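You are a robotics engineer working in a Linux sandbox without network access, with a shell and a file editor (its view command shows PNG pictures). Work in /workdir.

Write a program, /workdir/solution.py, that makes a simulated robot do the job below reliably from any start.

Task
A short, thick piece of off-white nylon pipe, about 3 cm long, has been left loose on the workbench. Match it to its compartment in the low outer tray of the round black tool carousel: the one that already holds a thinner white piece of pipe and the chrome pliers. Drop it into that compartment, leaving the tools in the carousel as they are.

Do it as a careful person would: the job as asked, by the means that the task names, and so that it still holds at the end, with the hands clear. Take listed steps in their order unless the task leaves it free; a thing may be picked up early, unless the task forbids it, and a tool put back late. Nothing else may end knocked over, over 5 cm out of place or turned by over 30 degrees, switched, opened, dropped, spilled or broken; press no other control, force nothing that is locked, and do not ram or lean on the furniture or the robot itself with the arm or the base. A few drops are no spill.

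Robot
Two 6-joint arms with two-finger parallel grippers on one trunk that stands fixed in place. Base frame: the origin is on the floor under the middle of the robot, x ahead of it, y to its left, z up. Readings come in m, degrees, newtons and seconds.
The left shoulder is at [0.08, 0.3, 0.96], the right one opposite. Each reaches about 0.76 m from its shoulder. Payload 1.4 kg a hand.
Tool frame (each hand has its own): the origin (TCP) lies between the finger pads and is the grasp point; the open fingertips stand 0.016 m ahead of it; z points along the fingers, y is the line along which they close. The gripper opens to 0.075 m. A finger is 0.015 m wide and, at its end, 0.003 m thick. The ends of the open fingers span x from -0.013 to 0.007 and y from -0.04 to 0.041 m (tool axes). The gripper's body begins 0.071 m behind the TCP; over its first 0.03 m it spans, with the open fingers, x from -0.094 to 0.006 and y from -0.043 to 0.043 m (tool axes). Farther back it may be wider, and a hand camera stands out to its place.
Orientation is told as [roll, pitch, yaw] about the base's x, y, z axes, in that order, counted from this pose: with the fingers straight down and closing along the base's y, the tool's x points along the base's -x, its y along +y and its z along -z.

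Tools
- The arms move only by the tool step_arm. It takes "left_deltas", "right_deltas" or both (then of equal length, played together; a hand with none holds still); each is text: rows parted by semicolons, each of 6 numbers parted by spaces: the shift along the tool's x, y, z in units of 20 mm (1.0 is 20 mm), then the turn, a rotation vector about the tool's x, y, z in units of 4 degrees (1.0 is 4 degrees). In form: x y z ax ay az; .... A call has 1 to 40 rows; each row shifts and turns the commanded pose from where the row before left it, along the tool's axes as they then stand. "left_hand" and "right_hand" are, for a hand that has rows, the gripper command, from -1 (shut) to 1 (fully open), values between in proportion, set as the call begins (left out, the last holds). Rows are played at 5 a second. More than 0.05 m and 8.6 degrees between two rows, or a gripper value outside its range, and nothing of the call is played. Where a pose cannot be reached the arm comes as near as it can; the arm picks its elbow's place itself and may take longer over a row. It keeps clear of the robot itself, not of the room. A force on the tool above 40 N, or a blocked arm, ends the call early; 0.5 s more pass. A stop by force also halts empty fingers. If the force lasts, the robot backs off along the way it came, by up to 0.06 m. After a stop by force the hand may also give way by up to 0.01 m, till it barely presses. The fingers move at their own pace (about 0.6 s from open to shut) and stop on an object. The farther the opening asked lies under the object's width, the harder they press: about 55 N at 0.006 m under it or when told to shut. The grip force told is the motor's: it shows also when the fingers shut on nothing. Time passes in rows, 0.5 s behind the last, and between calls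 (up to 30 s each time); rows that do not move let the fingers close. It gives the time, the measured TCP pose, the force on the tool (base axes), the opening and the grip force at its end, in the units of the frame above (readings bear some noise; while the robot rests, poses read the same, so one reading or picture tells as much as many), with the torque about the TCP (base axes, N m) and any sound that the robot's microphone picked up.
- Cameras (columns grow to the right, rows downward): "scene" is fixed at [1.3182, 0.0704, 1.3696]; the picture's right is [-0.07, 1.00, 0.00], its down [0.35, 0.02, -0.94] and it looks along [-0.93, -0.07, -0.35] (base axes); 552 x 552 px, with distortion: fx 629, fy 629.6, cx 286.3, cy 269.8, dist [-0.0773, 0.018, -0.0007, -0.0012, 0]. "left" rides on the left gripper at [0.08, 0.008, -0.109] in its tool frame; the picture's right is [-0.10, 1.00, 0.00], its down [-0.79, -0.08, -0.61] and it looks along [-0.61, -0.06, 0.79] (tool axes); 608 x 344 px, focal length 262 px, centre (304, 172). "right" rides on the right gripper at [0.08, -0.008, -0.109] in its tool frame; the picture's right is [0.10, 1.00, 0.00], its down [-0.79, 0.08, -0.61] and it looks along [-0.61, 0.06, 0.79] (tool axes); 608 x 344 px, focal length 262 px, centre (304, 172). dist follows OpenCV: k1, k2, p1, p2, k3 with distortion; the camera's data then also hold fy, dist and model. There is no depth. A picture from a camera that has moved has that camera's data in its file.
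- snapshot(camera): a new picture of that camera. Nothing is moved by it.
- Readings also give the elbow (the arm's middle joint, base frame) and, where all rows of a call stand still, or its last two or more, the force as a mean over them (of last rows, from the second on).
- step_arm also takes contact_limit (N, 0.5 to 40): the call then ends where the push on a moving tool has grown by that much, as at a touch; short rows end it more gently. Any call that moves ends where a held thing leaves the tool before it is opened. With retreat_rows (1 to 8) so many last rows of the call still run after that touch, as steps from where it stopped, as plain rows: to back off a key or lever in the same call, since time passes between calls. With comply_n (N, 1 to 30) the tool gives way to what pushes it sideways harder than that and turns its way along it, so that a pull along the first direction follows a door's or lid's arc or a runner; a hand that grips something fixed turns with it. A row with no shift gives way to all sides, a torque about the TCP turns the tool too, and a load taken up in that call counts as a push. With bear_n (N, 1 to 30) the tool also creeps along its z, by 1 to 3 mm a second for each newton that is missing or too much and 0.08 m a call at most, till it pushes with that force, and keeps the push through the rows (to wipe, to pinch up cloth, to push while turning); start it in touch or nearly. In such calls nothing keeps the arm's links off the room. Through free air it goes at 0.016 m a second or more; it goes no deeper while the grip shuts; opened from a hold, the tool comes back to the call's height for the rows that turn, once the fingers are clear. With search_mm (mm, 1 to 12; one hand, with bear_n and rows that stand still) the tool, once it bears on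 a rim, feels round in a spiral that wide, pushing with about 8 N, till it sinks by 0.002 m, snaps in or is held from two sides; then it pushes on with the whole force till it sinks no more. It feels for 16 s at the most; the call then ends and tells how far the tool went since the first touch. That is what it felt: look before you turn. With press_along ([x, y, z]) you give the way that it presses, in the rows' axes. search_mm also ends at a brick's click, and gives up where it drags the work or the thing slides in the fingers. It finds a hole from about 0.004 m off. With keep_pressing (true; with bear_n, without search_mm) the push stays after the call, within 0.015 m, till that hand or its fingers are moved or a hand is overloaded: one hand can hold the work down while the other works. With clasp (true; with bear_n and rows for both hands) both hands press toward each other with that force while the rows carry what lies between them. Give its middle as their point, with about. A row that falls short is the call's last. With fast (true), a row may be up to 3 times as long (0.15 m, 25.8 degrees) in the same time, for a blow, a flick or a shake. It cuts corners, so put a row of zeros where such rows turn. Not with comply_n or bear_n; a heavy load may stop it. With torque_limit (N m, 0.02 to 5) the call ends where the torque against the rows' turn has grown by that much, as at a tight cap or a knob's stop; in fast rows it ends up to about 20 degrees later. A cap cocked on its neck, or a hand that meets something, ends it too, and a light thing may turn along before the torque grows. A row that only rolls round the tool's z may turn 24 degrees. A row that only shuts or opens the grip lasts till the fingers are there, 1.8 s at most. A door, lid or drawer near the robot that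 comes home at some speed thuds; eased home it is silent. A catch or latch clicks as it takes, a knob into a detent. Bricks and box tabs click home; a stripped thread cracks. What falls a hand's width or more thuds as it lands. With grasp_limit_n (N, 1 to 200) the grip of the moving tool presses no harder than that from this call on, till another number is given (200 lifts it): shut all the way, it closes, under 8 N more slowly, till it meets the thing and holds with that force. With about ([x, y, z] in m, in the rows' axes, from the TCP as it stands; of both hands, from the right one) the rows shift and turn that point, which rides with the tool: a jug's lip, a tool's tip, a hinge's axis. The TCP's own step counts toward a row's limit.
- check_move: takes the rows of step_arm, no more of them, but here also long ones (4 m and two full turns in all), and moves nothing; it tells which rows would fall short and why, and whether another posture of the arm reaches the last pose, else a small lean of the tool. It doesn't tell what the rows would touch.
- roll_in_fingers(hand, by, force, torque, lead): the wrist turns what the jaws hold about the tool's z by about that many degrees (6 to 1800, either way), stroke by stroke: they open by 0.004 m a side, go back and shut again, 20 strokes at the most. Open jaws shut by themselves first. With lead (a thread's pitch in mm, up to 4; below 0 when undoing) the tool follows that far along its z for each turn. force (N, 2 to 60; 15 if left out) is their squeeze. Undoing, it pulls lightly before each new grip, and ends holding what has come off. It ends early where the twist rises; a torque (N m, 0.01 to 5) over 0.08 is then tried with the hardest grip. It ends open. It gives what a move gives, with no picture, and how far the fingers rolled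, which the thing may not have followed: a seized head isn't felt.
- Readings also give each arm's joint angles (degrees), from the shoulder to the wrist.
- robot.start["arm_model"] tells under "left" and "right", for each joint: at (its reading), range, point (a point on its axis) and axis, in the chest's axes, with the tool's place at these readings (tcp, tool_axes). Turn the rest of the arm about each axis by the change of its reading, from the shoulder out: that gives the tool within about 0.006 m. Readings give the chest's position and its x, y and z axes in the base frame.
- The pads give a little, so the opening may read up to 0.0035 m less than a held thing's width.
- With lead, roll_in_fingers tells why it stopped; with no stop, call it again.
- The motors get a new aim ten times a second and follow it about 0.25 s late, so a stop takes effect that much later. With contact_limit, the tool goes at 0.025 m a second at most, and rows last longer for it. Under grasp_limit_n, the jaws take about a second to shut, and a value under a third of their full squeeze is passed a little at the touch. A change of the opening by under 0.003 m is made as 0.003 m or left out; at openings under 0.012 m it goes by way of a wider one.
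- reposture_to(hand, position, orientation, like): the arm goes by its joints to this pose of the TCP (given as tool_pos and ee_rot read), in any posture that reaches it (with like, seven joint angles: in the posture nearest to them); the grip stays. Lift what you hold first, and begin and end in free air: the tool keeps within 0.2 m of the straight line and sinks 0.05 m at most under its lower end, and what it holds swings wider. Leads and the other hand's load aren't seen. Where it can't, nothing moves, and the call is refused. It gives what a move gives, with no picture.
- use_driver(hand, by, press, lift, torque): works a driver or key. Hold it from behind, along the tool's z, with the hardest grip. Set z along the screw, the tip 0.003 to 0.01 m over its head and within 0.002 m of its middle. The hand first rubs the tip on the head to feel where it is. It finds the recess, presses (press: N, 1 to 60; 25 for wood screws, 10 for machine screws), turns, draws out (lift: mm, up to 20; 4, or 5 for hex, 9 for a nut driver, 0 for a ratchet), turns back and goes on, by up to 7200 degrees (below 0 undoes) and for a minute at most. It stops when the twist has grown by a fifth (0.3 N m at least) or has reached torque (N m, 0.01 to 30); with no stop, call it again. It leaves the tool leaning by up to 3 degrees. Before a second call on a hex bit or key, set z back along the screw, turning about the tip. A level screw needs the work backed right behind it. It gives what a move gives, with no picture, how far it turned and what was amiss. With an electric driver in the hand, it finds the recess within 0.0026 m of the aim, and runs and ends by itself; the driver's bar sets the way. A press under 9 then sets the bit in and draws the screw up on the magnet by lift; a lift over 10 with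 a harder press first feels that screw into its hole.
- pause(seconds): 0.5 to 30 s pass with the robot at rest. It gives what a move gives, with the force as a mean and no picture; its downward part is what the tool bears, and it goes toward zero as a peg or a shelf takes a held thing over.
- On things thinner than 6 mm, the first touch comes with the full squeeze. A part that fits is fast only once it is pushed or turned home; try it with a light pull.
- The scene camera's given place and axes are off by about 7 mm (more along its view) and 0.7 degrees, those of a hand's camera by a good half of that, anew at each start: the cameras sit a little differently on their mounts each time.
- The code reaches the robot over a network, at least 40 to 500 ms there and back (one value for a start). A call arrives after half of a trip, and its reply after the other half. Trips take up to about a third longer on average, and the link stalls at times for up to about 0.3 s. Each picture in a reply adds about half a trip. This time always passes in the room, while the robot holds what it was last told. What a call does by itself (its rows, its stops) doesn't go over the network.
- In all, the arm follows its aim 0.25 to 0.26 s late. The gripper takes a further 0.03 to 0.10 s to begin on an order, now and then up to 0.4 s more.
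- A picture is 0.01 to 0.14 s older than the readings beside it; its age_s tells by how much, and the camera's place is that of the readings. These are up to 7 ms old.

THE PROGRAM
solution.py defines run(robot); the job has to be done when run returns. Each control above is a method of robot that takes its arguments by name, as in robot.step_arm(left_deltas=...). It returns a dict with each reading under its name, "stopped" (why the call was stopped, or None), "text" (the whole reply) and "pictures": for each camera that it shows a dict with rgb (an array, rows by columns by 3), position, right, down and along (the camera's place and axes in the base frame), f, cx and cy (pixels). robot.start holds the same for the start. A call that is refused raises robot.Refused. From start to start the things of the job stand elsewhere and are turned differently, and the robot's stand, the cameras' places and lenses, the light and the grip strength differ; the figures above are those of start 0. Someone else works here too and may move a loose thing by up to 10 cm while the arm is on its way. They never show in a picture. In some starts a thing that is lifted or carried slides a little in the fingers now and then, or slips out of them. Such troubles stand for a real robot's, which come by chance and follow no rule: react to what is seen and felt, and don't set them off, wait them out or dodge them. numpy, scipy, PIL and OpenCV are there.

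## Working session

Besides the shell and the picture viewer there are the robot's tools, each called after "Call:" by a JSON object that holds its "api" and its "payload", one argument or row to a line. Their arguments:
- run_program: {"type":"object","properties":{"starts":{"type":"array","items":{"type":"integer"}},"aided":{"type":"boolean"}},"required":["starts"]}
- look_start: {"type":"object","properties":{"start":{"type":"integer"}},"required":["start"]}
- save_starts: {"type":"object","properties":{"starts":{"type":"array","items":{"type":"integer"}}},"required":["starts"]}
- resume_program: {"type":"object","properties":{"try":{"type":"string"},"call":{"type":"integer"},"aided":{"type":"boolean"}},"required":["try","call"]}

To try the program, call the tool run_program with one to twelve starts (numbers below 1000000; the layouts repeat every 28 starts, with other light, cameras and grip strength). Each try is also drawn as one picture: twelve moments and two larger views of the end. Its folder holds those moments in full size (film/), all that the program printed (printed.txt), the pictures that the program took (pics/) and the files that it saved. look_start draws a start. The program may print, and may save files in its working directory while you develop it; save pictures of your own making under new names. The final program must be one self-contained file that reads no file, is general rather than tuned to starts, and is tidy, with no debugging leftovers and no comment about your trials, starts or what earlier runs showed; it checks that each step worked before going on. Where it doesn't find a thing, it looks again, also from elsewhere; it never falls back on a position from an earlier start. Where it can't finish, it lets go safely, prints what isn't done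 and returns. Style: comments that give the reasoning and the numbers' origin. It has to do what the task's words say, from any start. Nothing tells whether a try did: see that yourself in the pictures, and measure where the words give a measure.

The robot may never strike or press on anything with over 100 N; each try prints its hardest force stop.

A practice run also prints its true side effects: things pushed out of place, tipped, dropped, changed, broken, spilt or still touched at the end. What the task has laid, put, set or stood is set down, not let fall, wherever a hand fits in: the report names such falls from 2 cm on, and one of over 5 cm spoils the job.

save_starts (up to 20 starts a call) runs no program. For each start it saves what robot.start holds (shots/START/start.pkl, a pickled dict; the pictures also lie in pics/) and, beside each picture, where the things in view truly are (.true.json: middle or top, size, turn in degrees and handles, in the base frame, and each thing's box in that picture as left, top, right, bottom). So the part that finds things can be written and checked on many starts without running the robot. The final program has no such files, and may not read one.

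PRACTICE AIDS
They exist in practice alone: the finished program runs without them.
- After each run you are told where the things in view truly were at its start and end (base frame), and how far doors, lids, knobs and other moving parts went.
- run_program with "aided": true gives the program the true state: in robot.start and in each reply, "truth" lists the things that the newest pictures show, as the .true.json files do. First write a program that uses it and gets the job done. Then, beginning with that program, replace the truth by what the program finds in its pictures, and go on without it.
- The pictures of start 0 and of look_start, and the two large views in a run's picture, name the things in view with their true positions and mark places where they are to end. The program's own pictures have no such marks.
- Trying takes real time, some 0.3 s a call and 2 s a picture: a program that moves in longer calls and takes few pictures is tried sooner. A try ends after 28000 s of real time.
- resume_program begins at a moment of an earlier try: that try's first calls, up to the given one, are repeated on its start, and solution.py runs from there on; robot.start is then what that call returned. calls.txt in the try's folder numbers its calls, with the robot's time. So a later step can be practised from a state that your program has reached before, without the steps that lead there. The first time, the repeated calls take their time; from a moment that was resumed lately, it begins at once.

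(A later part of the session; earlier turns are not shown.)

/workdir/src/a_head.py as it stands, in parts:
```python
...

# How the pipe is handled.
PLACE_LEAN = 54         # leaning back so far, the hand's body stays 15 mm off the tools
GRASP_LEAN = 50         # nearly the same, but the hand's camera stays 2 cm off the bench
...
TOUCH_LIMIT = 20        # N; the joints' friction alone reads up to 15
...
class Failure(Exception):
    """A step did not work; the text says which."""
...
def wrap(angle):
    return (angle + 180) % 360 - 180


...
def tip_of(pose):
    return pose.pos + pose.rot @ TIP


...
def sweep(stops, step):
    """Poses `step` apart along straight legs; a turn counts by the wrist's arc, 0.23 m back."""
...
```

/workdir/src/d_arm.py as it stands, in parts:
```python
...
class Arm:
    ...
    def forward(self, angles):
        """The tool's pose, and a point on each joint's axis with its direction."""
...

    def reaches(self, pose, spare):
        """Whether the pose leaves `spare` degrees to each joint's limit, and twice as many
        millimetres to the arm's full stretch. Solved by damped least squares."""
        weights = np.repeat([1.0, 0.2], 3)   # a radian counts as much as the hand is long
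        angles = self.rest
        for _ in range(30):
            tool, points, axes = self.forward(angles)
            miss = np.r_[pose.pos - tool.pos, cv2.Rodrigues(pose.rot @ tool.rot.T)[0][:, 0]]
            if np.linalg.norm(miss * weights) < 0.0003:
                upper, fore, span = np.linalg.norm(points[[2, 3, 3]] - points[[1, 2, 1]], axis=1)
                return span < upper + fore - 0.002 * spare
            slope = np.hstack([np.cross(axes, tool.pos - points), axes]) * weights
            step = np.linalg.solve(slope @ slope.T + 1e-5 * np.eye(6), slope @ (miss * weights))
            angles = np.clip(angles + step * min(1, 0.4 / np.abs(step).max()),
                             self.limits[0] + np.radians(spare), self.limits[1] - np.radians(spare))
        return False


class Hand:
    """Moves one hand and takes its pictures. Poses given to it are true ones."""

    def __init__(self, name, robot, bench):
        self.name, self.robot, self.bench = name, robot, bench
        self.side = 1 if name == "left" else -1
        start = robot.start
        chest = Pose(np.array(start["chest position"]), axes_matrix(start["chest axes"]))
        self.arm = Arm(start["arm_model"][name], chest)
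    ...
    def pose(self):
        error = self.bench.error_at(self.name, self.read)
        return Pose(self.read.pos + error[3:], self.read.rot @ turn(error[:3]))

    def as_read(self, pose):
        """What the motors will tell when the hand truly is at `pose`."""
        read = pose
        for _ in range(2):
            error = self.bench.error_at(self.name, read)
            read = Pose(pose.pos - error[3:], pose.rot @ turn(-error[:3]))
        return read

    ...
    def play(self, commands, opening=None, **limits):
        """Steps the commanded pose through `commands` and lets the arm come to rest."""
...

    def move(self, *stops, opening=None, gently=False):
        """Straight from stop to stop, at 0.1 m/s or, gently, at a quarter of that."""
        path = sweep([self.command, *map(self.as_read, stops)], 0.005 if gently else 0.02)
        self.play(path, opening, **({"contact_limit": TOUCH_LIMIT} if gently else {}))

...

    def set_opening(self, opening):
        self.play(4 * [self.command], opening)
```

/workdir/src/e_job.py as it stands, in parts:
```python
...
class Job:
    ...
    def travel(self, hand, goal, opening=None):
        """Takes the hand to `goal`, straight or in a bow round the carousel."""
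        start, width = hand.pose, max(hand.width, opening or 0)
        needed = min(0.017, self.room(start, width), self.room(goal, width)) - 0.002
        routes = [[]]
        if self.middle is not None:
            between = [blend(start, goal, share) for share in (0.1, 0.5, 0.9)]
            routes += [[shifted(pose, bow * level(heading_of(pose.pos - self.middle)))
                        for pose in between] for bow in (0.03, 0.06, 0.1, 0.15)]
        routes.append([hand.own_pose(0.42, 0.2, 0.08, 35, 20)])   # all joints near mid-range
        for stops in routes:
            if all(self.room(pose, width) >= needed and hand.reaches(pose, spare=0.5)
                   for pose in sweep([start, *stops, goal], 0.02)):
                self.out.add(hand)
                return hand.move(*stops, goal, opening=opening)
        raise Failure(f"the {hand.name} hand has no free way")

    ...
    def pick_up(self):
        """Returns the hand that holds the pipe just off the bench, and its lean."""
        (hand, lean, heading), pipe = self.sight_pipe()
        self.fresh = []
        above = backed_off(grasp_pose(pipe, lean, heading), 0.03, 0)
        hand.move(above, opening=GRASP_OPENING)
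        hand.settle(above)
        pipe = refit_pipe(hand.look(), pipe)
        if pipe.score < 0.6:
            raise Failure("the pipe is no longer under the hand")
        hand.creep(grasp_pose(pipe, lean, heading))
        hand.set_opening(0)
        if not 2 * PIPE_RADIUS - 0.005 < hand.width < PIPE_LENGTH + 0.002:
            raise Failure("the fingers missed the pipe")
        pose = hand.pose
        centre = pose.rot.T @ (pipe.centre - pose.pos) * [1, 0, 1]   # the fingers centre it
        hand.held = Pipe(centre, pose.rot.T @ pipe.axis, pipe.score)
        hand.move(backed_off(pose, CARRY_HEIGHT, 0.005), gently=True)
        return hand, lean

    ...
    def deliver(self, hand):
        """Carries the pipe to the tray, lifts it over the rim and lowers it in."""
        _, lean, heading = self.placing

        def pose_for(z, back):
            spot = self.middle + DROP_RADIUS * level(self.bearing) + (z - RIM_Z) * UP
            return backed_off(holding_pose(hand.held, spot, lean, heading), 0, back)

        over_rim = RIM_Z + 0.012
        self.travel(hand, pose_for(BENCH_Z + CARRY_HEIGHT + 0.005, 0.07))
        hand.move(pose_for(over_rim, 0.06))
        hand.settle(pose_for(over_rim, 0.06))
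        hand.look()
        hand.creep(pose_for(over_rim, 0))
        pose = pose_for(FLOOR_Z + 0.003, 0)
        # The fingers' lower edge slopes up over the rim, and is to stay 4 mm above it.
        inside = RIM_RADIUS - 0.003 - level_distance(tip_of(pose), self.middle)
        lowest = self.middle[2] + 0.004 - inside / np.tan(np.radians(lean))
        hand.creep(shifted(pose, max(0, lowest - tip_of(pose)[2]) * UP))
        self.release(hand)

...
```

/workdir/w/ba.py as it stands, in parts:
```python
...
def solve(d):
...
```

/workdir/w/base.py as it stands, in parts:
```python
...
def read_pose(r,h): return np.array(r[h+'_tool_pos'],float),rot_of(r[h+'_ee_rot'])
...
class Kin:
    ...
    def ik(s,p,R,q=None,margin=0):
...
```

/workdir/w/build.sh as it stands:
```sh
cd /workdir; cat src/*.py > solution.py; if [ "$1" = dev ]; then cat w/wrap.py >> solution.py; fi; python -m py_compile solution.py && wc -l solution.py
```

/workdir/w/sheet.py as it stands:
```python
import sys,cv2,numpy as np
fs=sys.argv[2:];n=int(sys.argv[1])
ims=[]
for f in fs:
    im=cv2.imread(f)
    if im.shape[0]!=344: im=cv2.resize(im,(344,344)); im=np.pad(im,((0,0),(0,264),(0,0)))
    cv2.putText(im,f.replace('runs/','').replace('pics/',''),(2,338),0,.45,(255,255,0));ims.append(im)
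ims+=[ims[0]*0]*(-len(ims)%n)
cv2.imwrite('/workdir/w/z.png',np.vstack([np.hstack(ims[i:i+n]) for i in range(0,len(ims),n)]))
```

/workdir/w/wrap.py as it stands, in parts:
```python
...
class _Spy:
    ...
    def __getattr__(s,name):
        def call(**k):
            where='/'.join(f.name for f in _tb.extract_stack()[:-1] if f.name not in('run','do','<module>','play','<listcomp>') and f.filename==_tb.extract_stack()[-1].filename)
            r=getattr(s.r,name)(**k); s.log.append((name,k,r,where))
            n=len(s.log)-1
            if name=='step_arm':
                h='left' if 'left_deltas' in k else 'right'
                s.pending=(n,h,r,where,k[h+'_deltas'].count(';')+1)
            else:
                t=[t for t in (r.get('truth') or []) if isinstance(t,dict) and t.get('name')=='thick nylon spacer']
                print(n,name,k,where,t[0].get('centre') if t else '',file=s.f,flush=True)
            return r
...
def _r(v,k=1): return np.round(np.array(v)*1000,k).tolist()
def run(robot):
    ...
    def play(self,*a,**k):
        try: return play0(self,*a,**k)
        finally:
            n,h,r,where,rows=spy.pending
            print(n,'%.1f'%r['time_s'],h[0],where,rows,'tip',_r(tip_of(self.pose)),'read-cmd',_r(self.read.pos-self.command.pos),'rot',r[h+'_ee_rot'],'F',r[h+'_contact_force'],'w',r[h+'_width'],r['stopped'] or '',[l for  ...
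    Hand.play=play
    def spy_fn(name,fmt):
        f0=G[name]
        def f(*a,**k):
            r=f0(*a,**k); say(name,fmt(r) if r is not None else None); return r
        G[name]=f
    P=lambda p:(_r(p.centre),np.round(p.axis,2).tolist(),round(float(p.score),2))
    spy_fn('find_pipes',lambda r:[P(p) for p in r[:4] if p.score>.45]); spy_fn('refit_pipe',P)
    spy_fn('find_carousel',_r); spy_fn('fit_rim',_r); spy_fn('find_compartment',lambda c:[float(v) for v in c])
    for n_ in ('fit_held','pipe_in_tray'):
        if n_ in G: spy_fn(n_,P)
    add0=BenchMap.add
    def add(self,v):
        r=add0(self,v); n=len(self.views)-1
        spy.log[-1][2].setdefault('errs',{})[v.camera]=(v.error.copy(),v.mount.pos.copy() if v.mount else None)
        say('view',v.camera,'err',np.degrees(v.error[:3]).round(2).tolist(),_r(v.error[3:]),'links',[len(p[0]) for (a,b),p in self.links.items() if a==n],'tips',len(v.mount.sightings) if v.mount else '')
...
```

```bash
cd /workdir && cat runs/006_start6/log.txt | cut -c1-230
```

```text
      view scene err [0.0, 0.0, 0.0] [0.0, 0.0, 0.0] links [] tips 
      view left err [0.0, 0.0, 0.0] [0.0, 0.0, 0.0] links [] tips 1
      view right err [0.08, -2.58, -0.3] [-0.8, 2.6, 0.9] links [9] tips 1
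1 2.5 l raise_hands/move 8 tip [426.9, 290.7, 917.2] read-cmd [-2.9, 0.8, -2.8] rot [-0.5, -7.2, -0.3] F [-2.6, 0.2, -0.5] w 0.075  ["left joints allow a turn about the tool's z of: [120.0, -120.0]"]
2 snapshot {'camera': 'left'} raise_hands/look [0.508, 0.028, 0.863]
      view left err [-2.32, -0.8, 3.44] [-1.5, 2.6, 2.3] links [35, 33] tips 2
3 5.7 r raise_hands/move 8 tip [427.0, -292.4, 921.6] read-cmd [-2.9, -2.3, 1.5] rot [-0.1, -5.3, 0.1] F [-4.4, -0.7, -0.7] w 0.075  ["right joints allow a turn about the tool's z of: [120.0, -120.0]"]
4 snapshot {'camera': 'right'} raise_hands/look [0.508, 0.028, 0.863]
      view right err [0.14, -2.16, -0.11] [-1.5, 1.0, 2.7] links [25, 24, 6] tips 2
5 9.1 l match_compartment/survey/travel/move 9 tip [400.7, 242.6, 1024.6] read-cmd [1.0, 2.6, -5.4] rot [-3.6, -20.3, -21.0] F [-0.4, -0.1, -1.6] w 0.075  ["left joints allow a turn about the tool's z of: [110.0, -140.0]"]
6 11.8 r match_compartment/survey/travel/move 9 tip [401.2, -241.7, 1025.4] read-cmd [1.4, -1.6, -4.6] rot [0.1, -19.1, 24.6] F [-0.4, -0.9, -1.8] w 0.075  ["right joints allow a turn about the tool's z of: [140.0, -100.0]"]
7 snapshot {'camera': 'left'} match_compartment/survey/look [0.508, 0.028, 0.863]
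      view left err [-2.54, -0.16, 3.5] [-0.8, 3.4, 3.2] links [24, 40, 7, 20, 6] tips 2
8 snapshot {'camera': 'right'} match_compartment/survey/look [0.508, 0.028, 0.863]
      view right err [0.86, -1.85, -0.42] [-1.7, 1.7, 4.3] links [39, 37, 36, 23, 19] tips 2
9 snapshot {'camera': 'scene'} match_compartment/scene_view [0.508, 0.028, 0.863]
      view scene err [0.31, -0.12, 0.26] [1.9, -2.8, -8.0] links [39, 33, 39, 13, 38] tips 
      find_carousel [695.0, -105.0, 888.8]
10 17.0 l match_compartment/look_at/go_alone/park/travel/move 10 tip [331.1, 380.2, 1008.8] read-cmd [1.2, 0.2, -1.2] rot [-3.5, -17.2, 3.7] F [2.0, 0.7, 0.4] w 0.075  ["left joints allow a turn about the tool's z of: [110.0, -140
11 19.9 r match_compartment/look_at/go_alone/travel/move 10 tip [548.0, -191.3, 1001.6] read-cmd [-1.2, -2.9, 3.4] rot [0.8, -28.4, 30.2] F [-7.5, -1.8, -3.6] w 0.075  ["right joints allow a turn about the tool's z of: [140.0, -10
12 snapshot {'camera': 'right'} match_compartment/look_at/look [0.508, 0.028, 0.863]
      view right err [0.97, -1.66, -0.57] [-2.3, 1.7, 5.4] links [27, 20, 21, 16, 20] tips 2
      fit_rim [698.0, -97.2, 888.8]
13 23.0 r match_compartment/look_at/go_alone/travel/move 7 tip [529.9, -113.5, 1001.4] read-cmd [-0.9, -0.7, 3.2] rot [1.4, -28.7, 6.9] F [-4.9, -1.9, -3.3] w 0.075  ["right joints allow a turn about the tool's z of: [100.0, -130.
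14 snapshot {'camera': 'right'} match_compartment/look_at/look [0.508, 0.028, 0.863]
      view right err [-0.01, -1.77, -0.25] [-3.3, 3.3, 4.9] links [15, 15, 15, 11, 19] tips 2
      fit_rim [698.2, -98.8, 888.8]
      find_compartment [179.0, 198.0, 182.0]
      find_pipes [([505.9, 29.3, 863.5], [0.0, 0.0, 1.0], 0.98), ([505.9, 29.4, 863.5], [0.0, 0.0, 1.0], 0.98), ([764.5, 709.1, 858.0], [0.71, 0.71, 0.0], 0.6)]
      find_pipes [([507.9, 27.7, 858.0], [0.56, 0.83, 0.0], 0.61), ([356.2, -135.7, 858.0], [0.05, 1.0, 0.0], 0.5), ([356.4, -136.5, 858.0], [0.05, 1.0, 0.0], 0.49), ([355.7, -135.2, 858.0], [0.07, 1.0, 0.0], 0.48)]
      find_pipes [([506.0, 28.5, 863.5], [0.0, 0.0, 1.0], 0.94)]
      find_pipes [([506.1, 28.8, 863.5], [0.0, 0.0, 1.0], 0.96), ([731.7, -544.7, 858.0], [0.33, 0.95, 0.0], 0.52)]
      find_pipes [([506.3, 29.3, 863.5], [0.0, 0.0, 1.0], 0.97), ([506.7, 29.3, 863.5], [0.0, 0.0, 1.0], 0.97), ([683.1, 35.0, 858.0], [0.62, 0.79, 0.0], 0.63), ([806.4, -207.2, 858.0], [-0.5, 0.87, 0.0], 0.62)]
      find_pipes [([507.6, 29.7, 863.5], [0.0, 0.0, 1.0], 0.76), ([507.7, 29.3, 863.5], [0.0, 0.0, 1.0], 0.75), ([507.6, 29.9, 863.5], [0.0, 0.0, 1.0], 0.74), ([745.0, 60.2, 858.0], [0.95, 0.33, 0.0], 0.66)]
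15 32.7 r pick_up/sight_pipe/hover_over/go_alone/travel/move 10 tip [481.9, 10.6, 924.5] read-cmd [0.4, -0.7, -4.4] rot [1.1, -47.5, 35.3] F [4.0, 2.3, 0.1] w 0.075  ["right joints allow a turn about the tool's z of: [120.0, -120.
16 snapshot {'camera': 'right'} pick_up/sight_pipe/hover_over/look [0.508, 0.028, 0.863]
      view right err [0.74, -1.45, -0.71] [-3.9, 2.4, 5.2] links [28, 31, 21, 18, 30] tips 2
      find_pipes [([506.6, 28.9, 863.5], [0.0, 0.0, 1.0], 0.96), ([506.4, 28.9, 863.5], [0.0, 0.0, 1.0], 0.96), ([829.9, 117.8, 858.0], [0.75, 0.66, 0.0], 0.49), ([805.7, 75.4, 858.0], [-0.44, 0.9, 0.0], 0.47)]
17 36.4 r pick_up/move 5 tip [502.8, 25.9, 894.0] read-cmd [-3.7, -2.9, 0.1] rot [1.7, -47.9, 35.0] F [-5.4, -2.7, 0.3] w 0.05  ["right joints allow a turn about the tool's z of: [120.0, -120.0]"]
18 37.8 r pick_up/settle 3 tip [507.7, 29.7, 895.8] read-cmd [-1.8, -1.6, 1.9] rot [1.7, -48.5, 35.1] F [-3.3, -3.5, -0.3] w 0.05  ["right joints allow a turn about the tool's z of: [120.0, -120.0]"]
19 39.3 r pick_up/settle 3 tip [507.9, 30.0, 896.1] read-cmd [-0.8, -0.8, 3.6] rot [1.7, -48.6, 35.1] F [-0.3, 0.9, 1.2] w 0.05  ["right joints allow a turn about the tool's z of: [120.0, -120.0]"]
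20 40.8 r pick_up/settle 3 tip [508.5, 30.3, 895.8] read-cmd [0.8, 0.3, 5.0] rot [1.7, -48.8, 35.1] F [0.9, 1.4, 1.5] w 0.05  ["right joints allow a turn about the tool's z of: [120.0, -120.0]"]
21 42.2 r pick_up/settle 3 tip [507.2, 29.3, 892.9] read-cmd [1.0, 0.4, 3.5] rot [1.7, -48.6, 35.1] F [1.0, 1.3, 1.4] w 0.05  ["right joints allow a turn about the tool's z of: [120.0, -120.0]"]
22 43.7 r pick_up/settle 3 tip [506.0, 28.9, 891.6] read-cmd [0.3, 0.3, 1.3] rot [1.7, -48.4, 35.1] F [2.5, 1.9, 0.7] w 0.05  ["right joints allow a turn about the tool's z of: [120.0, -120.0]"]
23 45.1 r pick_up/settle 3 tip [506.3, 28.6, 891.7] read-cmd [0.1, 0.0, -0.5] rot [1.7, -48.4, 35.1] F [0.2, 0.9, -0.1] w 0.05  ["right joints allow a turn about the tool's z of: [120.0, -120.0]"]
24 snapshot {'camera': 'right'} pick_up/look [0.508, 0.028, 0.863]
      view right err [0.68, -1.4, -0.84] [-4.4, 2.9, 5.3] links [30, 23, 26, 20, 20] tips 2
      refit_pipe ([508.1, 28.9, 863.5], [0.0, 0.0, 1.0], 0.9)
25 48.4 r pick_up/creep/move 8 tip [508.3, 30.0, 871.9] read-cmd [0.2, 1.0, 7.3] rot [1.7, -49.0, 35.1] F [-0.2, 0.7, 1.5] w 0.05  ["right joints allow a turn about the tool's z of: [120.0, -120.0]"]
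26 49.9 r pick_up/creep/settle 3 tip [508.3, 29.3, 864.0] read-cmd [0.4, 1.1, 5.8] rot [1.8, -48.9, 35.1] F [-0.5, 0.7, 1.8] w 0.05  ["right joints allow a turn about the tool's z of: [120.0, -120.0]"]
27 52.3 r pick_up/set_opening 6 tip [508.6, 29.8, 863.9] read-cmd [0.6, 1.6, 5.6] rot [1.7, -49.2, 35.1] F [-1.1, 0.0, 1.5] w 0.0144  ["right joints allow a turn about the tool's z of: [120.0, -120.0]"]
28 54.6 r pick_up/move 7 tip [505.3, 27.5, 872.3] read-cmd [0.8, 0.6, -6.6] rot [1.8, -48.9, 35.1] F [2.1, 2.4, -1.4] w 0.0144  ["right joints allow a turn about the tool's z of: [120.0, -120.0]"]
29 58.3 r deliver/travel/move 14 tip [565.5, -202.1, 885.6] read-cmd [0.3, 0.7, 1.1] rot [1.8, -52.5, 36.4] F [-2.8, -0.3, -0.2] w 0.0144  ["right joints allow a turn about the tool's z of: [140.0, -90.0]"]
30 59.9 r deliver/move 4 tip [571.9, -198.4, 906.3] read-cmd [-1.0, -1.8, -8.8] rot [2.6, -51.8, 36.2] F [-0.9, 0.0, -1.7] w 0.0144  ["right joints allow a turn about the tool's z of: [140.0, -90.0]"]
31 61.5 r deliver/settle 3 tip [572.3, -196.7, 911.9] read-cmd [-1.4, -1.6, -10.2] rot [2.7, -51.7, 36.3] F [0.8, 1.2, -2.6] w 0.0144  ["right joints allow a turn about the tool's z of: [140.0, -90.0]"]
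32 63.0 r deliver/settle 3 tip [573.5, -196.1, 915.7] read-cmd [-0.7, -1.1, -9.0] rot [2.6, -51.8, 36.4] F [-0.3, -0.1, -2.3] w 0.0144  ["right joints allow a turn about the tool's z of: [140.0, -90.0]"]
33 snapshot {'camera': 'right'} deliver/look [0.572, -0.199, 0.917]
      view right err [0.9, -1.27, -0.93] [-3.3, 0.1, 6.7] links [20, 19, 16, 15, 16] tips 2
34 67.7 r deliver/creep/move 15 tip [621.3, -159.3, 928.2] read-cmd [0.1, -0.8, 3.9] rot [1.2, -53.2, 37.7] F [-5.6, -0.5, 0.1] w 0.0144  ["right joints allow a turn about the tool's z of: [140.0, -100.0]"]
35 69.4 r deliver/creep/settle 3 tip [621.7, -159.3, 923.3] read-cmd [1.1, -0.5, 9.3] rot [1.1, -53.2, 37.7] F [1.0, -0.6, 1.9] w 0.0144  ["right joints allow a turn about the tool's z of: [140.0, -100.0]"]
36 70.9 r deliver/creep/settle 3 tip [620.1, -159.7, 914.4] read-cmd [0.6, -0.7, 6.9] rot [1.3, -53.0, 37.5] F [1.3, -1.0, 1.0] w 0.0144  ["right joints allow a turn about the tool's z of: [140.0, -100.0]"]
37 73.6 r deliver/creep/move 9 tip [621.9, -159.1, 881.3] read-cmd [1.9, -0.2, 7.7] rot [1.8, -53.2, 36.8] F [1.3, -0.5, 2.2] w 0.0144  ["right joints allow a turn about the tool's z of: [140.0, -100.0]"]
38 75.0 r deliver/creep/settle 3 tip [620.4, -159.7, 878.7] read-cmd [1.6, -0.5, 5.8] rot [1.9, -53.1, 36.7] F [0.1, -0.2, 0.3] w 0.0144  ["right joints allow a turn about the tool's z of: [140.0, -100.0]"]
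39 76.5 r deliver/creep/settle 3 tip [620.3, -159.4, 878.6] read-cmd [1.6, -0.3, 4.2] rot [1.9, -53.1, 36.7] F [-1.3, -0.8, 0.4] w 0.0144  ["right joints allow a turn about the tool's z of: [140.0, -100.0]"]
40 78.0 r deliver/creep/settle 3 tip [620.5, -159.7, 878.7] read-cmd [1.7, -0.5, 2.8] rot [1.9, -53.1, 36.7] F [-2.0, -1.2, -0.5] w 0.0144  ["right joints allow a turn about the tool's z of: [140.0, -100.0]"]
41 79.4 r deliver/creep/settle 3 tip [620.3, -159.3, 878.7] read-cmd [1.6, -0.3, 1.4] rot [1.9, -53.1, 36.7] F [0.2, -0.1, 0.1] w 0.0144  ["right joints allow a turn about the tool's z of: [140.0, -100.0]"]
42 80.9 r deliver/creep/settle 3 tip [620.3, -159.7, 878.7] read-cmd [1.5, -0.5, -0.0] rot [1.9, -53.1, 36.7] F [0.1, -0.3, 0.6] w 0.0144  ["right joints allow a turn about the tool's z of: [140.0, -100.0]"]
43 82.3 r deliver/creep/settle 3 tip [619.0, -159.8, 877.9] read-cmd [0.2, -0.7, -2.2] rot [2.2, -52.8, 36.4] F [-2.4, -0.3, -0.7] w 0.0144  ["right joints allow a turn about the tool's z of: [140.0, -100.0]"]
44 84.6 r deliver/release/set_opening 6 tip [619.2, -159.6, 878.4] read-cmd [0.4, -0.5, -1.7] rot [2.2, -52.8, 36.5] F [-2.9, -1.4, -1.8] w 0.0284  ["right joints allow a turn about the tool's z of: [140.0, -100.0]"]
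45 86.9 r withdraw/move 7 tip [615.5, -161.6, 893.1] read-cmd [-0.4, 0.5, -10.2] rot [2.9, -52.0, 35.8] F [-0.3, -0.1, -2.2] w 0.0284  ["right joints allow a turn about the tool's z of: [140.0, -100.0]"]
46 89.0 r withdraw/move 6 tip [569.2, -201.9, 936.2] read-cmd [4.9, 1.1, -2.3] rot [2.0, -52.8, 36.5] F [3.8, 1.5, 0.2] w 0.0284  ["right joints allow a turn about the tool's z of: [140.0, -90.0]"]
47 91.1 r is_delivered/look_at/go_alone/travel/move 6 tip [568.5, -194.1, 984.1] read-cmd [0.4, 0.1, 4.5] rot [1.5, -34.1, 37.1] F [-7.3, -1.4, -3.7] w 0.0748  ["right joints allow a turn about the tool's z of: [150.0, -90.0]"]
48 snapshot {'camera': 'right'} is_delivered/look_at/look [0.619, -0.162, 0.876]
      view right err [1.11, -1.4, -0.67] [-1.8, 0.9, 5.6] links [18, 28, 20, 8, 18] tips 2
49 96.2 r park/travel/move 17 tip [335.1, -379.0, 1010.3] read-cmd [5.0, 0.9, 0.2] rot [0.6, -16.5, -0.2] F [3.2, -0.5, 2.4] w 0.0748  ["right joints allow a turn about the tool's z of: [140.0, -100.0]"]
      cpu 10.617688137
```

View /workdir/runs/006_start6/film.png

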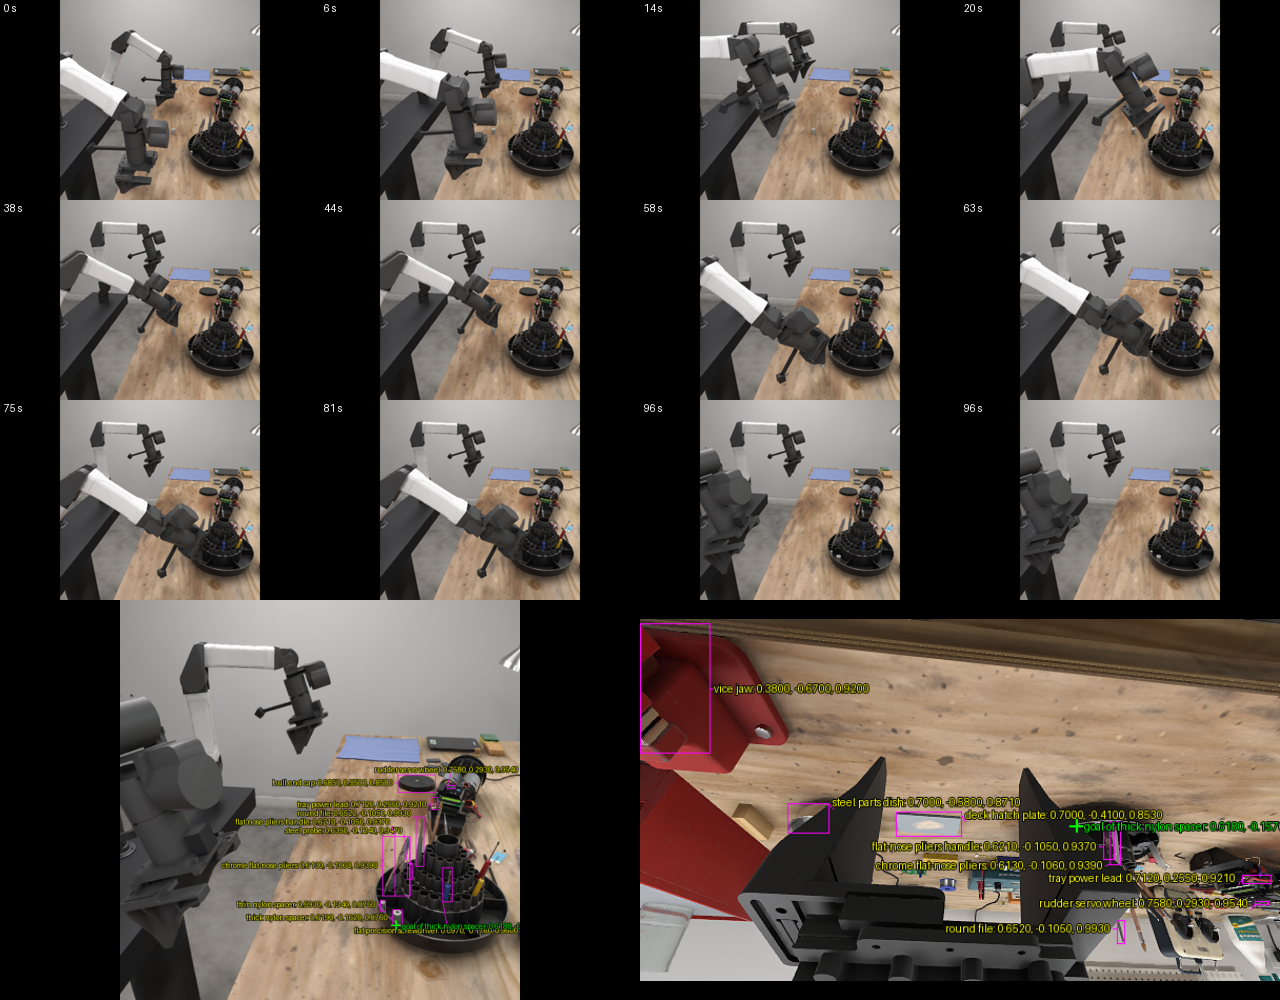

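```bash
cd /workdir && cat > w/lag.py <<'E'
import sys; sys.path.insert(0,'w')
from base import *
np.set_printoptions(precision=2,suppress=True,linewidth=200,sign=' ',floatmode='fixed')
L=pickle.load(open(f'runs/{sys.argv[1]}/log.pkl','rb'));S=L[0][2];h=sys.argv[2]
K=Kin(S['arm_model'][h]);p,R=read_pose(S,h);qr=K.q0
for n,(name,k,r,w) in enumerate(L):
    if h+'_deltas' not in k: continue
    Q=[K.ik(p,R)]
    for row in k[h+'_deltas'].split(';'):
        v=np.array(row.split(),float);p=p+R@v[:3]*.02;R=R@Rot.from_rotvec(np.radians(v[3:]*4)).as_matrix()
        if v.any(): Q.append(K.ik(p,R))
    q=K.ik(*read_pose(r,h))
    print(n,'G' if 'contact_limit' in k else ' ','last',np.degrees(Q[-1]-Q[max(-2,-len(Q))]),'moved',np.degrees(q-qr).round(1),'lead',np.degrees(Q[-1]-q));qr=q
E
python w/lag.py 006_start6 right; python w/sheet.py 2 runs/006_start6/pics/*_right.png; ls runs/006_start6/pics/*_right.png
```

```text
3   last [ 0.43  1.12 -2.73 -0.25 -0.09  0.54] moved [  1.10   0.80 -14.10   8.00  -0.20   1.10] lead [ 0.22  0.54 -0.47 -0.26 -0.15  0.55]
6   last [ 1.15 -1.94 -1.01  1.07 -0.90 -2.27] moved [  8.10 -17.00  -0.20   4.10  -5.30 -15.60] lead [ 0.13 -0.77 -0.05  0.06 -0.36 -0.10]
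11   last [ 0.13  5.27 -7.64  1.48 -0.65 -0.43] moved [  1.50  30.10 -36.20  -2.20  -4.80  -2.70] lead [ 0.21  0.79 -0.63  0.16 -0.42 -0.57]
13   last [ 2.34  1.36 -2.39  1.56  3.39  6.41] moved [11.80  0.00  0.40 -1.90 16.00 31.10] lead [ 0.18  0.98 -1.08  0.66  0.57  0.53]
15   last [ 1.56 -0.31  3.95 -6.07 -1.10 -1.84] moved [ 13.30 -16.80  52.90 -55.50  -6.90 -13.40] lead [ 0.06 -0.65  0.34 -0.43 -0.18 -0.29]
17   last [-0.03  3.07 -1.88 -1.30 -0.10  0.08] moved [-0.10  7.70 -4.00 -4.20 -0.40  0.20] lead [ 0.03  0.66 -0.63 -0.68 -0.06 -0.22]
18 G last [ 0.02  0.79 -1.25  0.46  0.02  0.02] moved [ 0.00  0.80 -1.40 -0.10 -0.10 -0.10] lead [ 0.04  0.62 -0.52 -0.15  0.03 -0.14]
19 G last [ 0.00 -0.12  0.54 -0.42  0.00  0.00] moved [ 0.00 -0.00  0.00 -0.10  0.00  0.00] lead [ 0.04  0.52  0.00 -0.47  0.02 -0.14]
20 G last [-0.00 -0.14  0.64 -0.49 -0.00 -0.00] moved [-0.00  0.00  0.10 -0.40 -0.00 -0.00] lead [ 0.04  0.33  0.51 -0.59  0.02 -0.14]
21 G last [ 0.00 -0.25  0.76 -0.50  0.00  0.00] moved [-0.00  0.00  0.60 -0.40 -0.00 -0.00] lead [ 0.04  0.07  0.70 -0.72  0.03 -0.14]
22 G last [ 0.01 -0.19  0.09  0.10  0.00  0.00] moved [ 0.00 -0.10  0.30 -0.00  0.00  0.00] lead [ 0.00 -0.06  0.52 -0.60 -0.00 -0.17]
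23 G last [-0.03 -0.07 -0.36  0.43 -0.02 -0.02] moved [-0.10  0.00 -0.00  0.00 -0.00 -0.00] lead [ 0.02 -0.14  0.19 -0.20  0.01 -0.15]
25 G last [-0.03  0.48  0.36 -0.86 -0.02  0.00] moved [-0.10  1.90  2.30 -4.70 -0.10 -0.10] lead [-0.08  0.70  0.40 -0.68 -0.05 -0.09]
26 G last [-0.08  0.51  0.74 -1.24 -0.06 -0.05] moved [-0.10  0.70  0.70 -1.30 -0.20 -0.10] lead [-0.04  0.50  0.41 -0.60  0.08 -0.07]
27   last [ 0.00  0.00  0.00  0.00  0.00  0.00] moved [ 0.10 -0.00  0.30 -0.60  0.20  0.00] lead [-0.12  0.51  0.14 -0.03 -0.08 -0.12]
28 G last [ 0.02 -0.57 -0.02  0.47  0.01  0.02] moved [-0.00 -1.50  0.10  1.70 -0.10 -0.00] lead [ 0.03 -0.93  0.07  0.57  0.10 -0.01]
29   last [-2.73  0.63 -1.13  1.22 -2.22 -2.10] moved [-31.90  -6.50   8.00   0.60 -25.60 -22.00] lead [-0.26  0.26 -0.20  0.32 -0.73 -0.65]
30   last [ 0.37 -0.39 -3.12  3.38  0.25  0.28] moved [ 0.30  0.00 -5.70  6.50 -0.10 -0.00] lead [ 0.16 -0.75 -0.53  0.51 -0.12 -0.04]
31 G last [ 0.19 -0.32 -1.20  1.45  0.14  0.15] moved [ 0.20 -0.20 -1.10  1.40  0.00  0.00] lead [ 0.16 -0.85 -0.64  0.54  0.01  0.10]
32 G last [ 0.01 -0.07 -0.51  0.57  0.01  0.01] moved [ 0.10 -0.10 -0.70  0.70  0.00  0.00] lead [ 0.11 -0.85 -0.41  0.44 -0.02  0.07]
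34 G last [ 0.27  0.92 -1.44  0.40  0.22  0.23] moved [  3.90   9.80 -16.70   4.00   2.80   2.80] lead [ 0.14  0.45 -0.12  0.06  0.38  0.69]
35 G last [-0.02  0.42  1.72 -2.13 -0.01 -0.01] moved [ 0.00  0.30  0.70 -1.00  0.10  0.00] lead [ 0.09  0.57  0.95 -1.08  0.25  0.64]
36 G last [-0.01  0.18  1.21 -1.38 -0.01 -0.01] moved [-0.00  0.30  1.50 -1.50  0.00  0.00] lead [ 0.10  0.47  0.68 -0.94  0.23  0.61]
37 G last [ 0.00  0.42  0.46 -0.89  0.01  0.02] moved [-0.00  2.70  3.50 -6.40 -0.00  0.50] lead [ 0.13  0.41  0.88 -0.89  0.34  0.22]
38 G last [-0.02 -0.19  0.49 -0.29 -0.02 -0.02] moved [-0.00 -0.00  0.60 -0.50 -0.00 -0.00] lead [ 0.15  0.27  0.72 -0.71  0.34  0.22]
39 G last [ 0.02 -0.12 -0.14  0.26  0.01  0.01] moved [ 0.00 -0.00  0.00 -0.00  0.00  0.00] lead [ 0.13  0.15  0.55 -0.41  0.33  0.21]
40 G last [-0.01 -0.12 -0.17  0.29 -0.01 -0.01] moved [-0.00  0.00 -0.10  0.10 -0.00 -0.00] lead [ 0.16  0.01  0.45 -0.18  0.35  0.23]
41 G last [ 0.02 -0.14 -0.12  0.25  0.01  0.01] moved [ 0.10 -0.00  0.10 -0.00  0.00  0.00] lead [ 0.12 -0.09  0.27  0.11  0.32  0.20]
42 G last [-0.02 -0.11 -0.16  0.28 -0.02 -0.02] moved [-0.00 -0.00  0.00  0.00 -0.00 -0.00] lead [ 0.15 -0.19  0.10  0.38  0.34  0.22]
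43 G last [ 0.02 -0.10 -0.18  0.27  0.01  0.01] moved [ 0.00 -0.00  0.00  0.30  0.00  0.10] lead [ 0.15 -0.24 -0.13  0.33  0.31  0.17]
44   last [ 0.00  0.00  0.00  0.00  0.00  0.00] moved [ 0.00  0.00 -0.20  0.20 -0.10 -0.10] lead [ 0.15 -0.28  0.06  0.15  0.38  0.24]
45 G last [-0.08 -0.45 -0.37  0.85 -0.12 -0.09] moved [-0.10 -1.60 -1.50  3.90  0.00  0.00] lead [-0.11 -1.08 -0.11  0.39 -0.24 -0.24]
46   last [-1.24 -3.37  2.73  1.11 -0.94 -1.00] moved [ -4.40 -14.10  12.10   2.50  -3.20  -3.40] lead [-0.22 -0.99  0.81  0.48 -0.52 -0.42]
47   last [  1.18   6.37 -14.76  12.61   2.72  -0.32] moved [  4.60  15.00 -44.30  46.40  10.50  -3.00] lead [ 0.06  0.37  0.21  0.02  0.15 -0.24]
49   last [-2.72 -1.61  0.92  1.67  0.64 -0.40] moved [-24.60 -40.20  43.30  11.10  12.00   9.10] lead [-0.27 -0.64  0.64  0.38  0.26 -0.27]
runs/006_start6/pics/000_right.png
runs/006_start6/pics/005_right.png
runs/006_start6/pics/010_right.png
runs/006_start6/pics/015_right.png
runs/006_start6/pics/017_right.png
runs/006_start6/pics/020_right.png
runs/006_start6/pics/030_right.png
runs/006_start6/pics/041_right.png
runs/006_start6/pics/061_right.png
```

View /workdir/w/z.png

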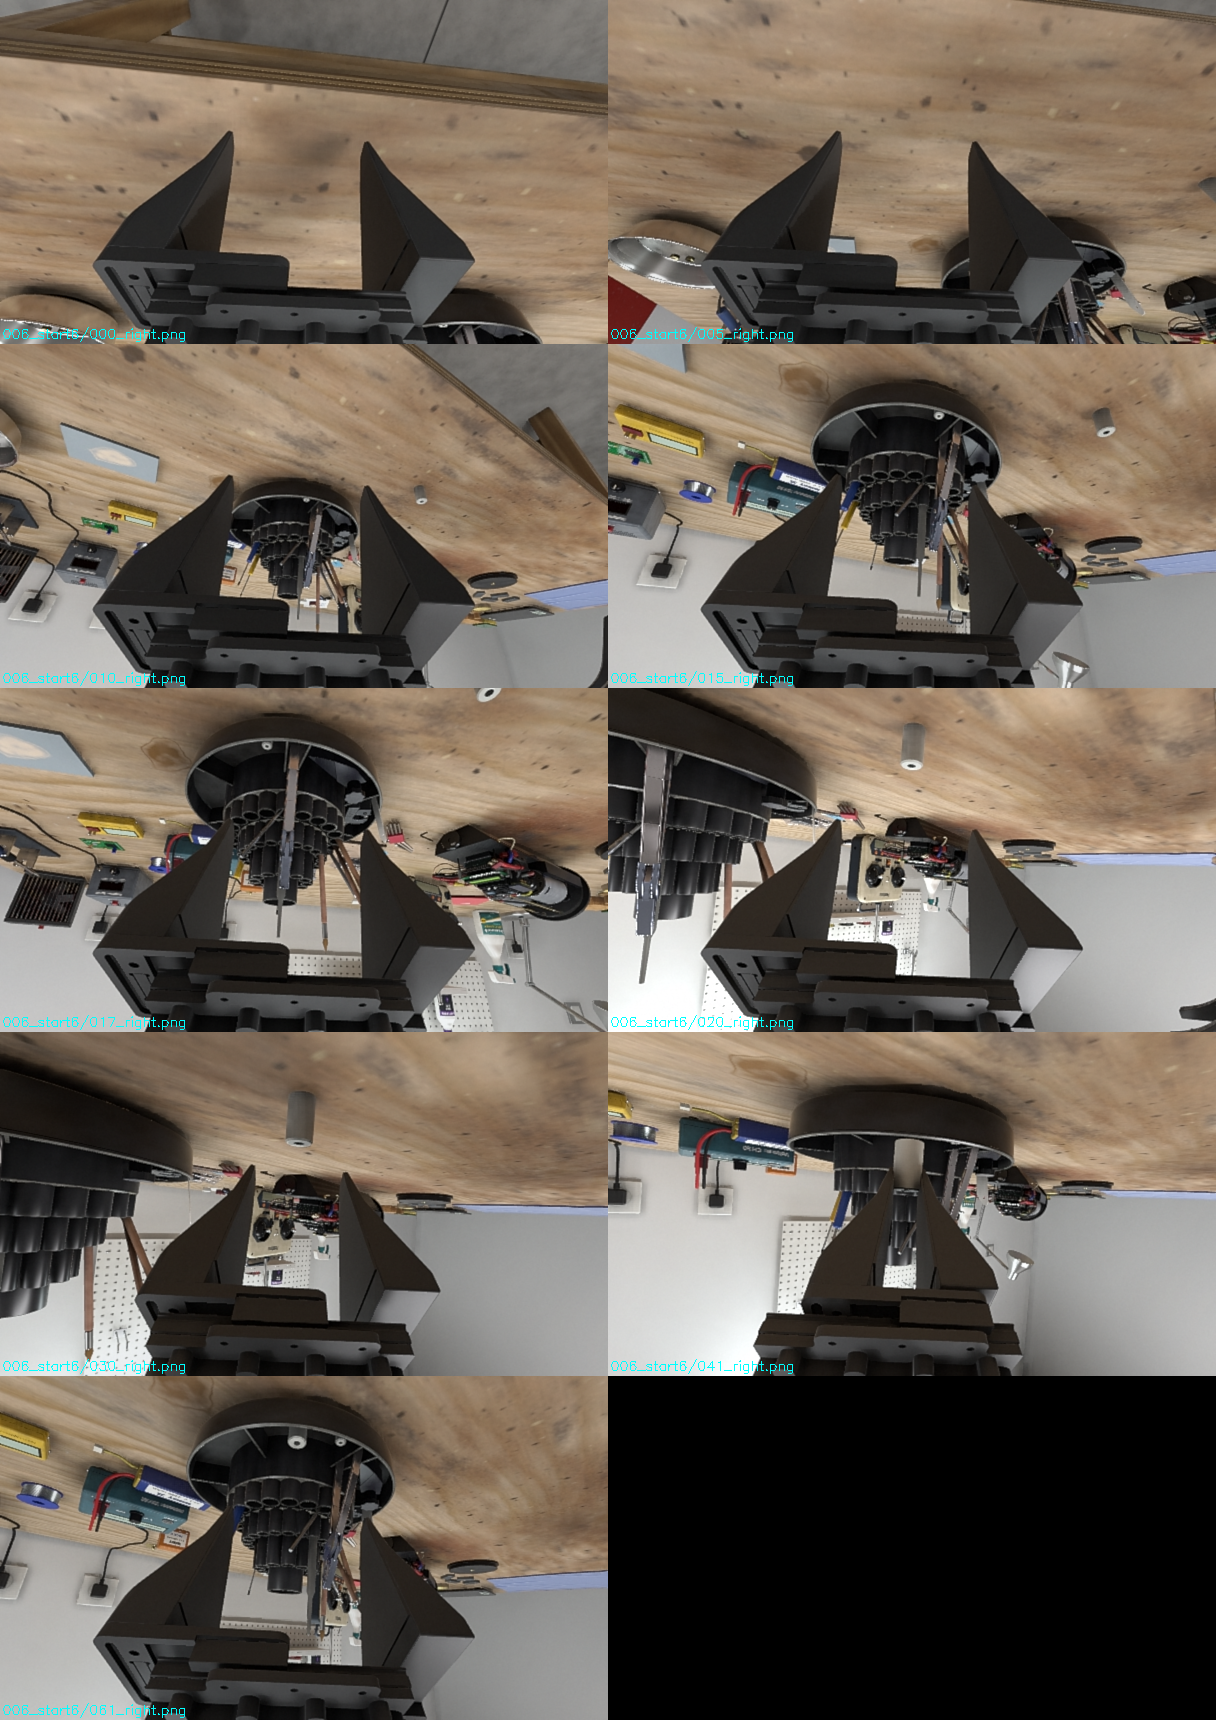

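```bash
cd /workdir && python - <<'E'
p='src/d_arm.py';s=open(p).read()
a=s.index("    def reaches(self, pose, spare):");b=s.index("class Hand:")
s=s[:a]+'''    def solve(self, pose, spare=0):
        """The joint angles that come nearest to the pose, by damped least squares, keeping
        `spare` degrees off the joints' limits."""
        weights = np.repeat([1.0, 0.2], 3)   # a radian counts as much as the hand is long
        angles = self.rest
        for _ in range(30):
            tool, points, axes = self.forward(angles)
            miss = np.r_[pose.pos - tool.pos, cv2.Rodrigues(pose.rot @ tool.rot.T)[0][:, 0]]
            if np.linalg.norm(miss * weights) < 1e-5:
                break
            slope = np.hstack([np.cross(axes, tool.pos - points), axes]) * weights
            step = np.linalg.solve(slope @ slope.T + 1e-5 * np.eye(6), slope @ (miss * weights))
            angles = np.clip(angles + step * min(1, 0.4 / np.abs(step).max()),
                             self.limits[0] + np.radians(spare), self.limits[1] - np.radians(spare))
        return angles

    def reaches(self, pose, spare):
        """Whether the pose leaves `spare` degrees to each joint's limit, and twice as many
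        millimetres to the arm's full stretch."""
        tool, points, _ = self.forward(self.solve(pose, spare))
        upper, fore, span = np.linalg.norm(points[[2, 3, 3]] - points[[1, 2, 1]], axis=1)
        return (np.allclose(tool.pos, pose.pos, atol=3e-4) and np.allclose(tool.rot, pose.rot, atol=2e-3)
                and span < upper + fore - 0.002 * spare)


'''+s[b:]
a=s.index("    def move(self");b=s.index("    def set_opening")
s=s[:a]+'''    def led(self, before, angles, lag):
        """The command that takes the joints from `before` to `angles`. Friction makes each
        trail by `lag` against the way it turns, up to 1 cm at the fingers: lead it by that."""
        way = np.clip((angles - before) / np.radians(0.1), -1, 1)
        return self.arm.forward(angles + way * lag)[0]

    def move(self, *stops, opening=None, gently=False):
        """Straight from stop to stop, at 0.1 m/s or, gently, at a quarter of that."""
        path = sweep([self.read, *map(self.as_read, stops)], 0.005 if gently else 0.02)
        angles = [self.arm.solve(pose) for pose in (self.read, *path)]
        self.play([self.led(a, b, JOINT_LAG) for a, b in zip(angles, angles[1:])], opening,
                  **({"contact_limit": TOUCH_LIMIT} if gently else {}))

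    def settle(self, pose, within):
        """Takes out what is left of the way to `pose`, with the lag that now shows."""
        goal = self.as_read(pose)
        for _ in range(4):
            if np.linalg.norm(tip_of(goal) - tip_of(self.read)) < within:
                return
            wanted, now, told = map(self.arm.solve, (goal, self.read, self.command))
            lag = np.clip(np.sign(wanted - now) * (told - now), JOINT_LAG, 3 * JOINT_LAG)
            self.play([self.led(now, wanted, lag)], contact_limit=TOUCH_LIMIT)
        if np.linalg.norm(tip_of(goal) - tip_of(self.read)) > within + 0.003:
            raise Failure(f"the {self.name} hand does not get to its place")

    def creep(self, pose, within=0.0015):
        self.move(pose, gently=True)
        self.settle(pose, within)

'''+s[b:]
open(p,'w').write(s)
p='src/e_job.py';s=open(p).read()
s=s.replace("spare=0.5","spare=1.5").replace("        hand.settle(above)\n","").replace("hand.settle(pose_for(over_rim, 0.06))","hand.settle(pose_for(over_rim, 0.06), 0.003)").replace("hand.creep(pose_for(over_rim, 0))","hand.creep(pose_for(over_rim, 0), 0.003)")
s=s.replace("stay 4 mm above","stay 6 mm above").replace("self.middle[2] + 0.004 -","self.middle[2] + 0.006 -")
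open(p,'w').write(s)
p='src/a_head.py';s=open(p).read()
s=s.replace('''
# How the pipe is handled.''','''# The least by which each joint trails its command while it turns (read from the joints).
JOINT_LAG = np.radians([0.15, 0.55, 0.5, 0.45, 0.3, 0.3])

# How the pipe is handled.''')
open(p,'w').write(s)
p='w/wrap.py';s=open(p).read()
s=s.replace("('left_','right_','time_s','chest')","('left','right','time_s','chest')").replace("r[:4] if p.score>.45","r[:3] if p.score>.55")
s=s.replace("'rot',r[h+'_ee_rot'],","").replace("'<listcomp>')","'<listcomp>','go_alone','move','look','match_compartment','sight_pipe')")
s=s.replace("    def spy_fn","""    move0=Hand.move
    def move(self,*a,**k):
        self.goal=a[-1]; return move0(self,*a,**k)
    Hand.move=move
    def spy_fn""").replace("'read-cmd',_r(self.read.pos-self.command.pos)","'miss',_r(tip_of(self.pose)-tip_of(self.goal))")
open(p,'w').write(s)
E
sh w/build.sh dev
```

```text
1172 solution.py
```

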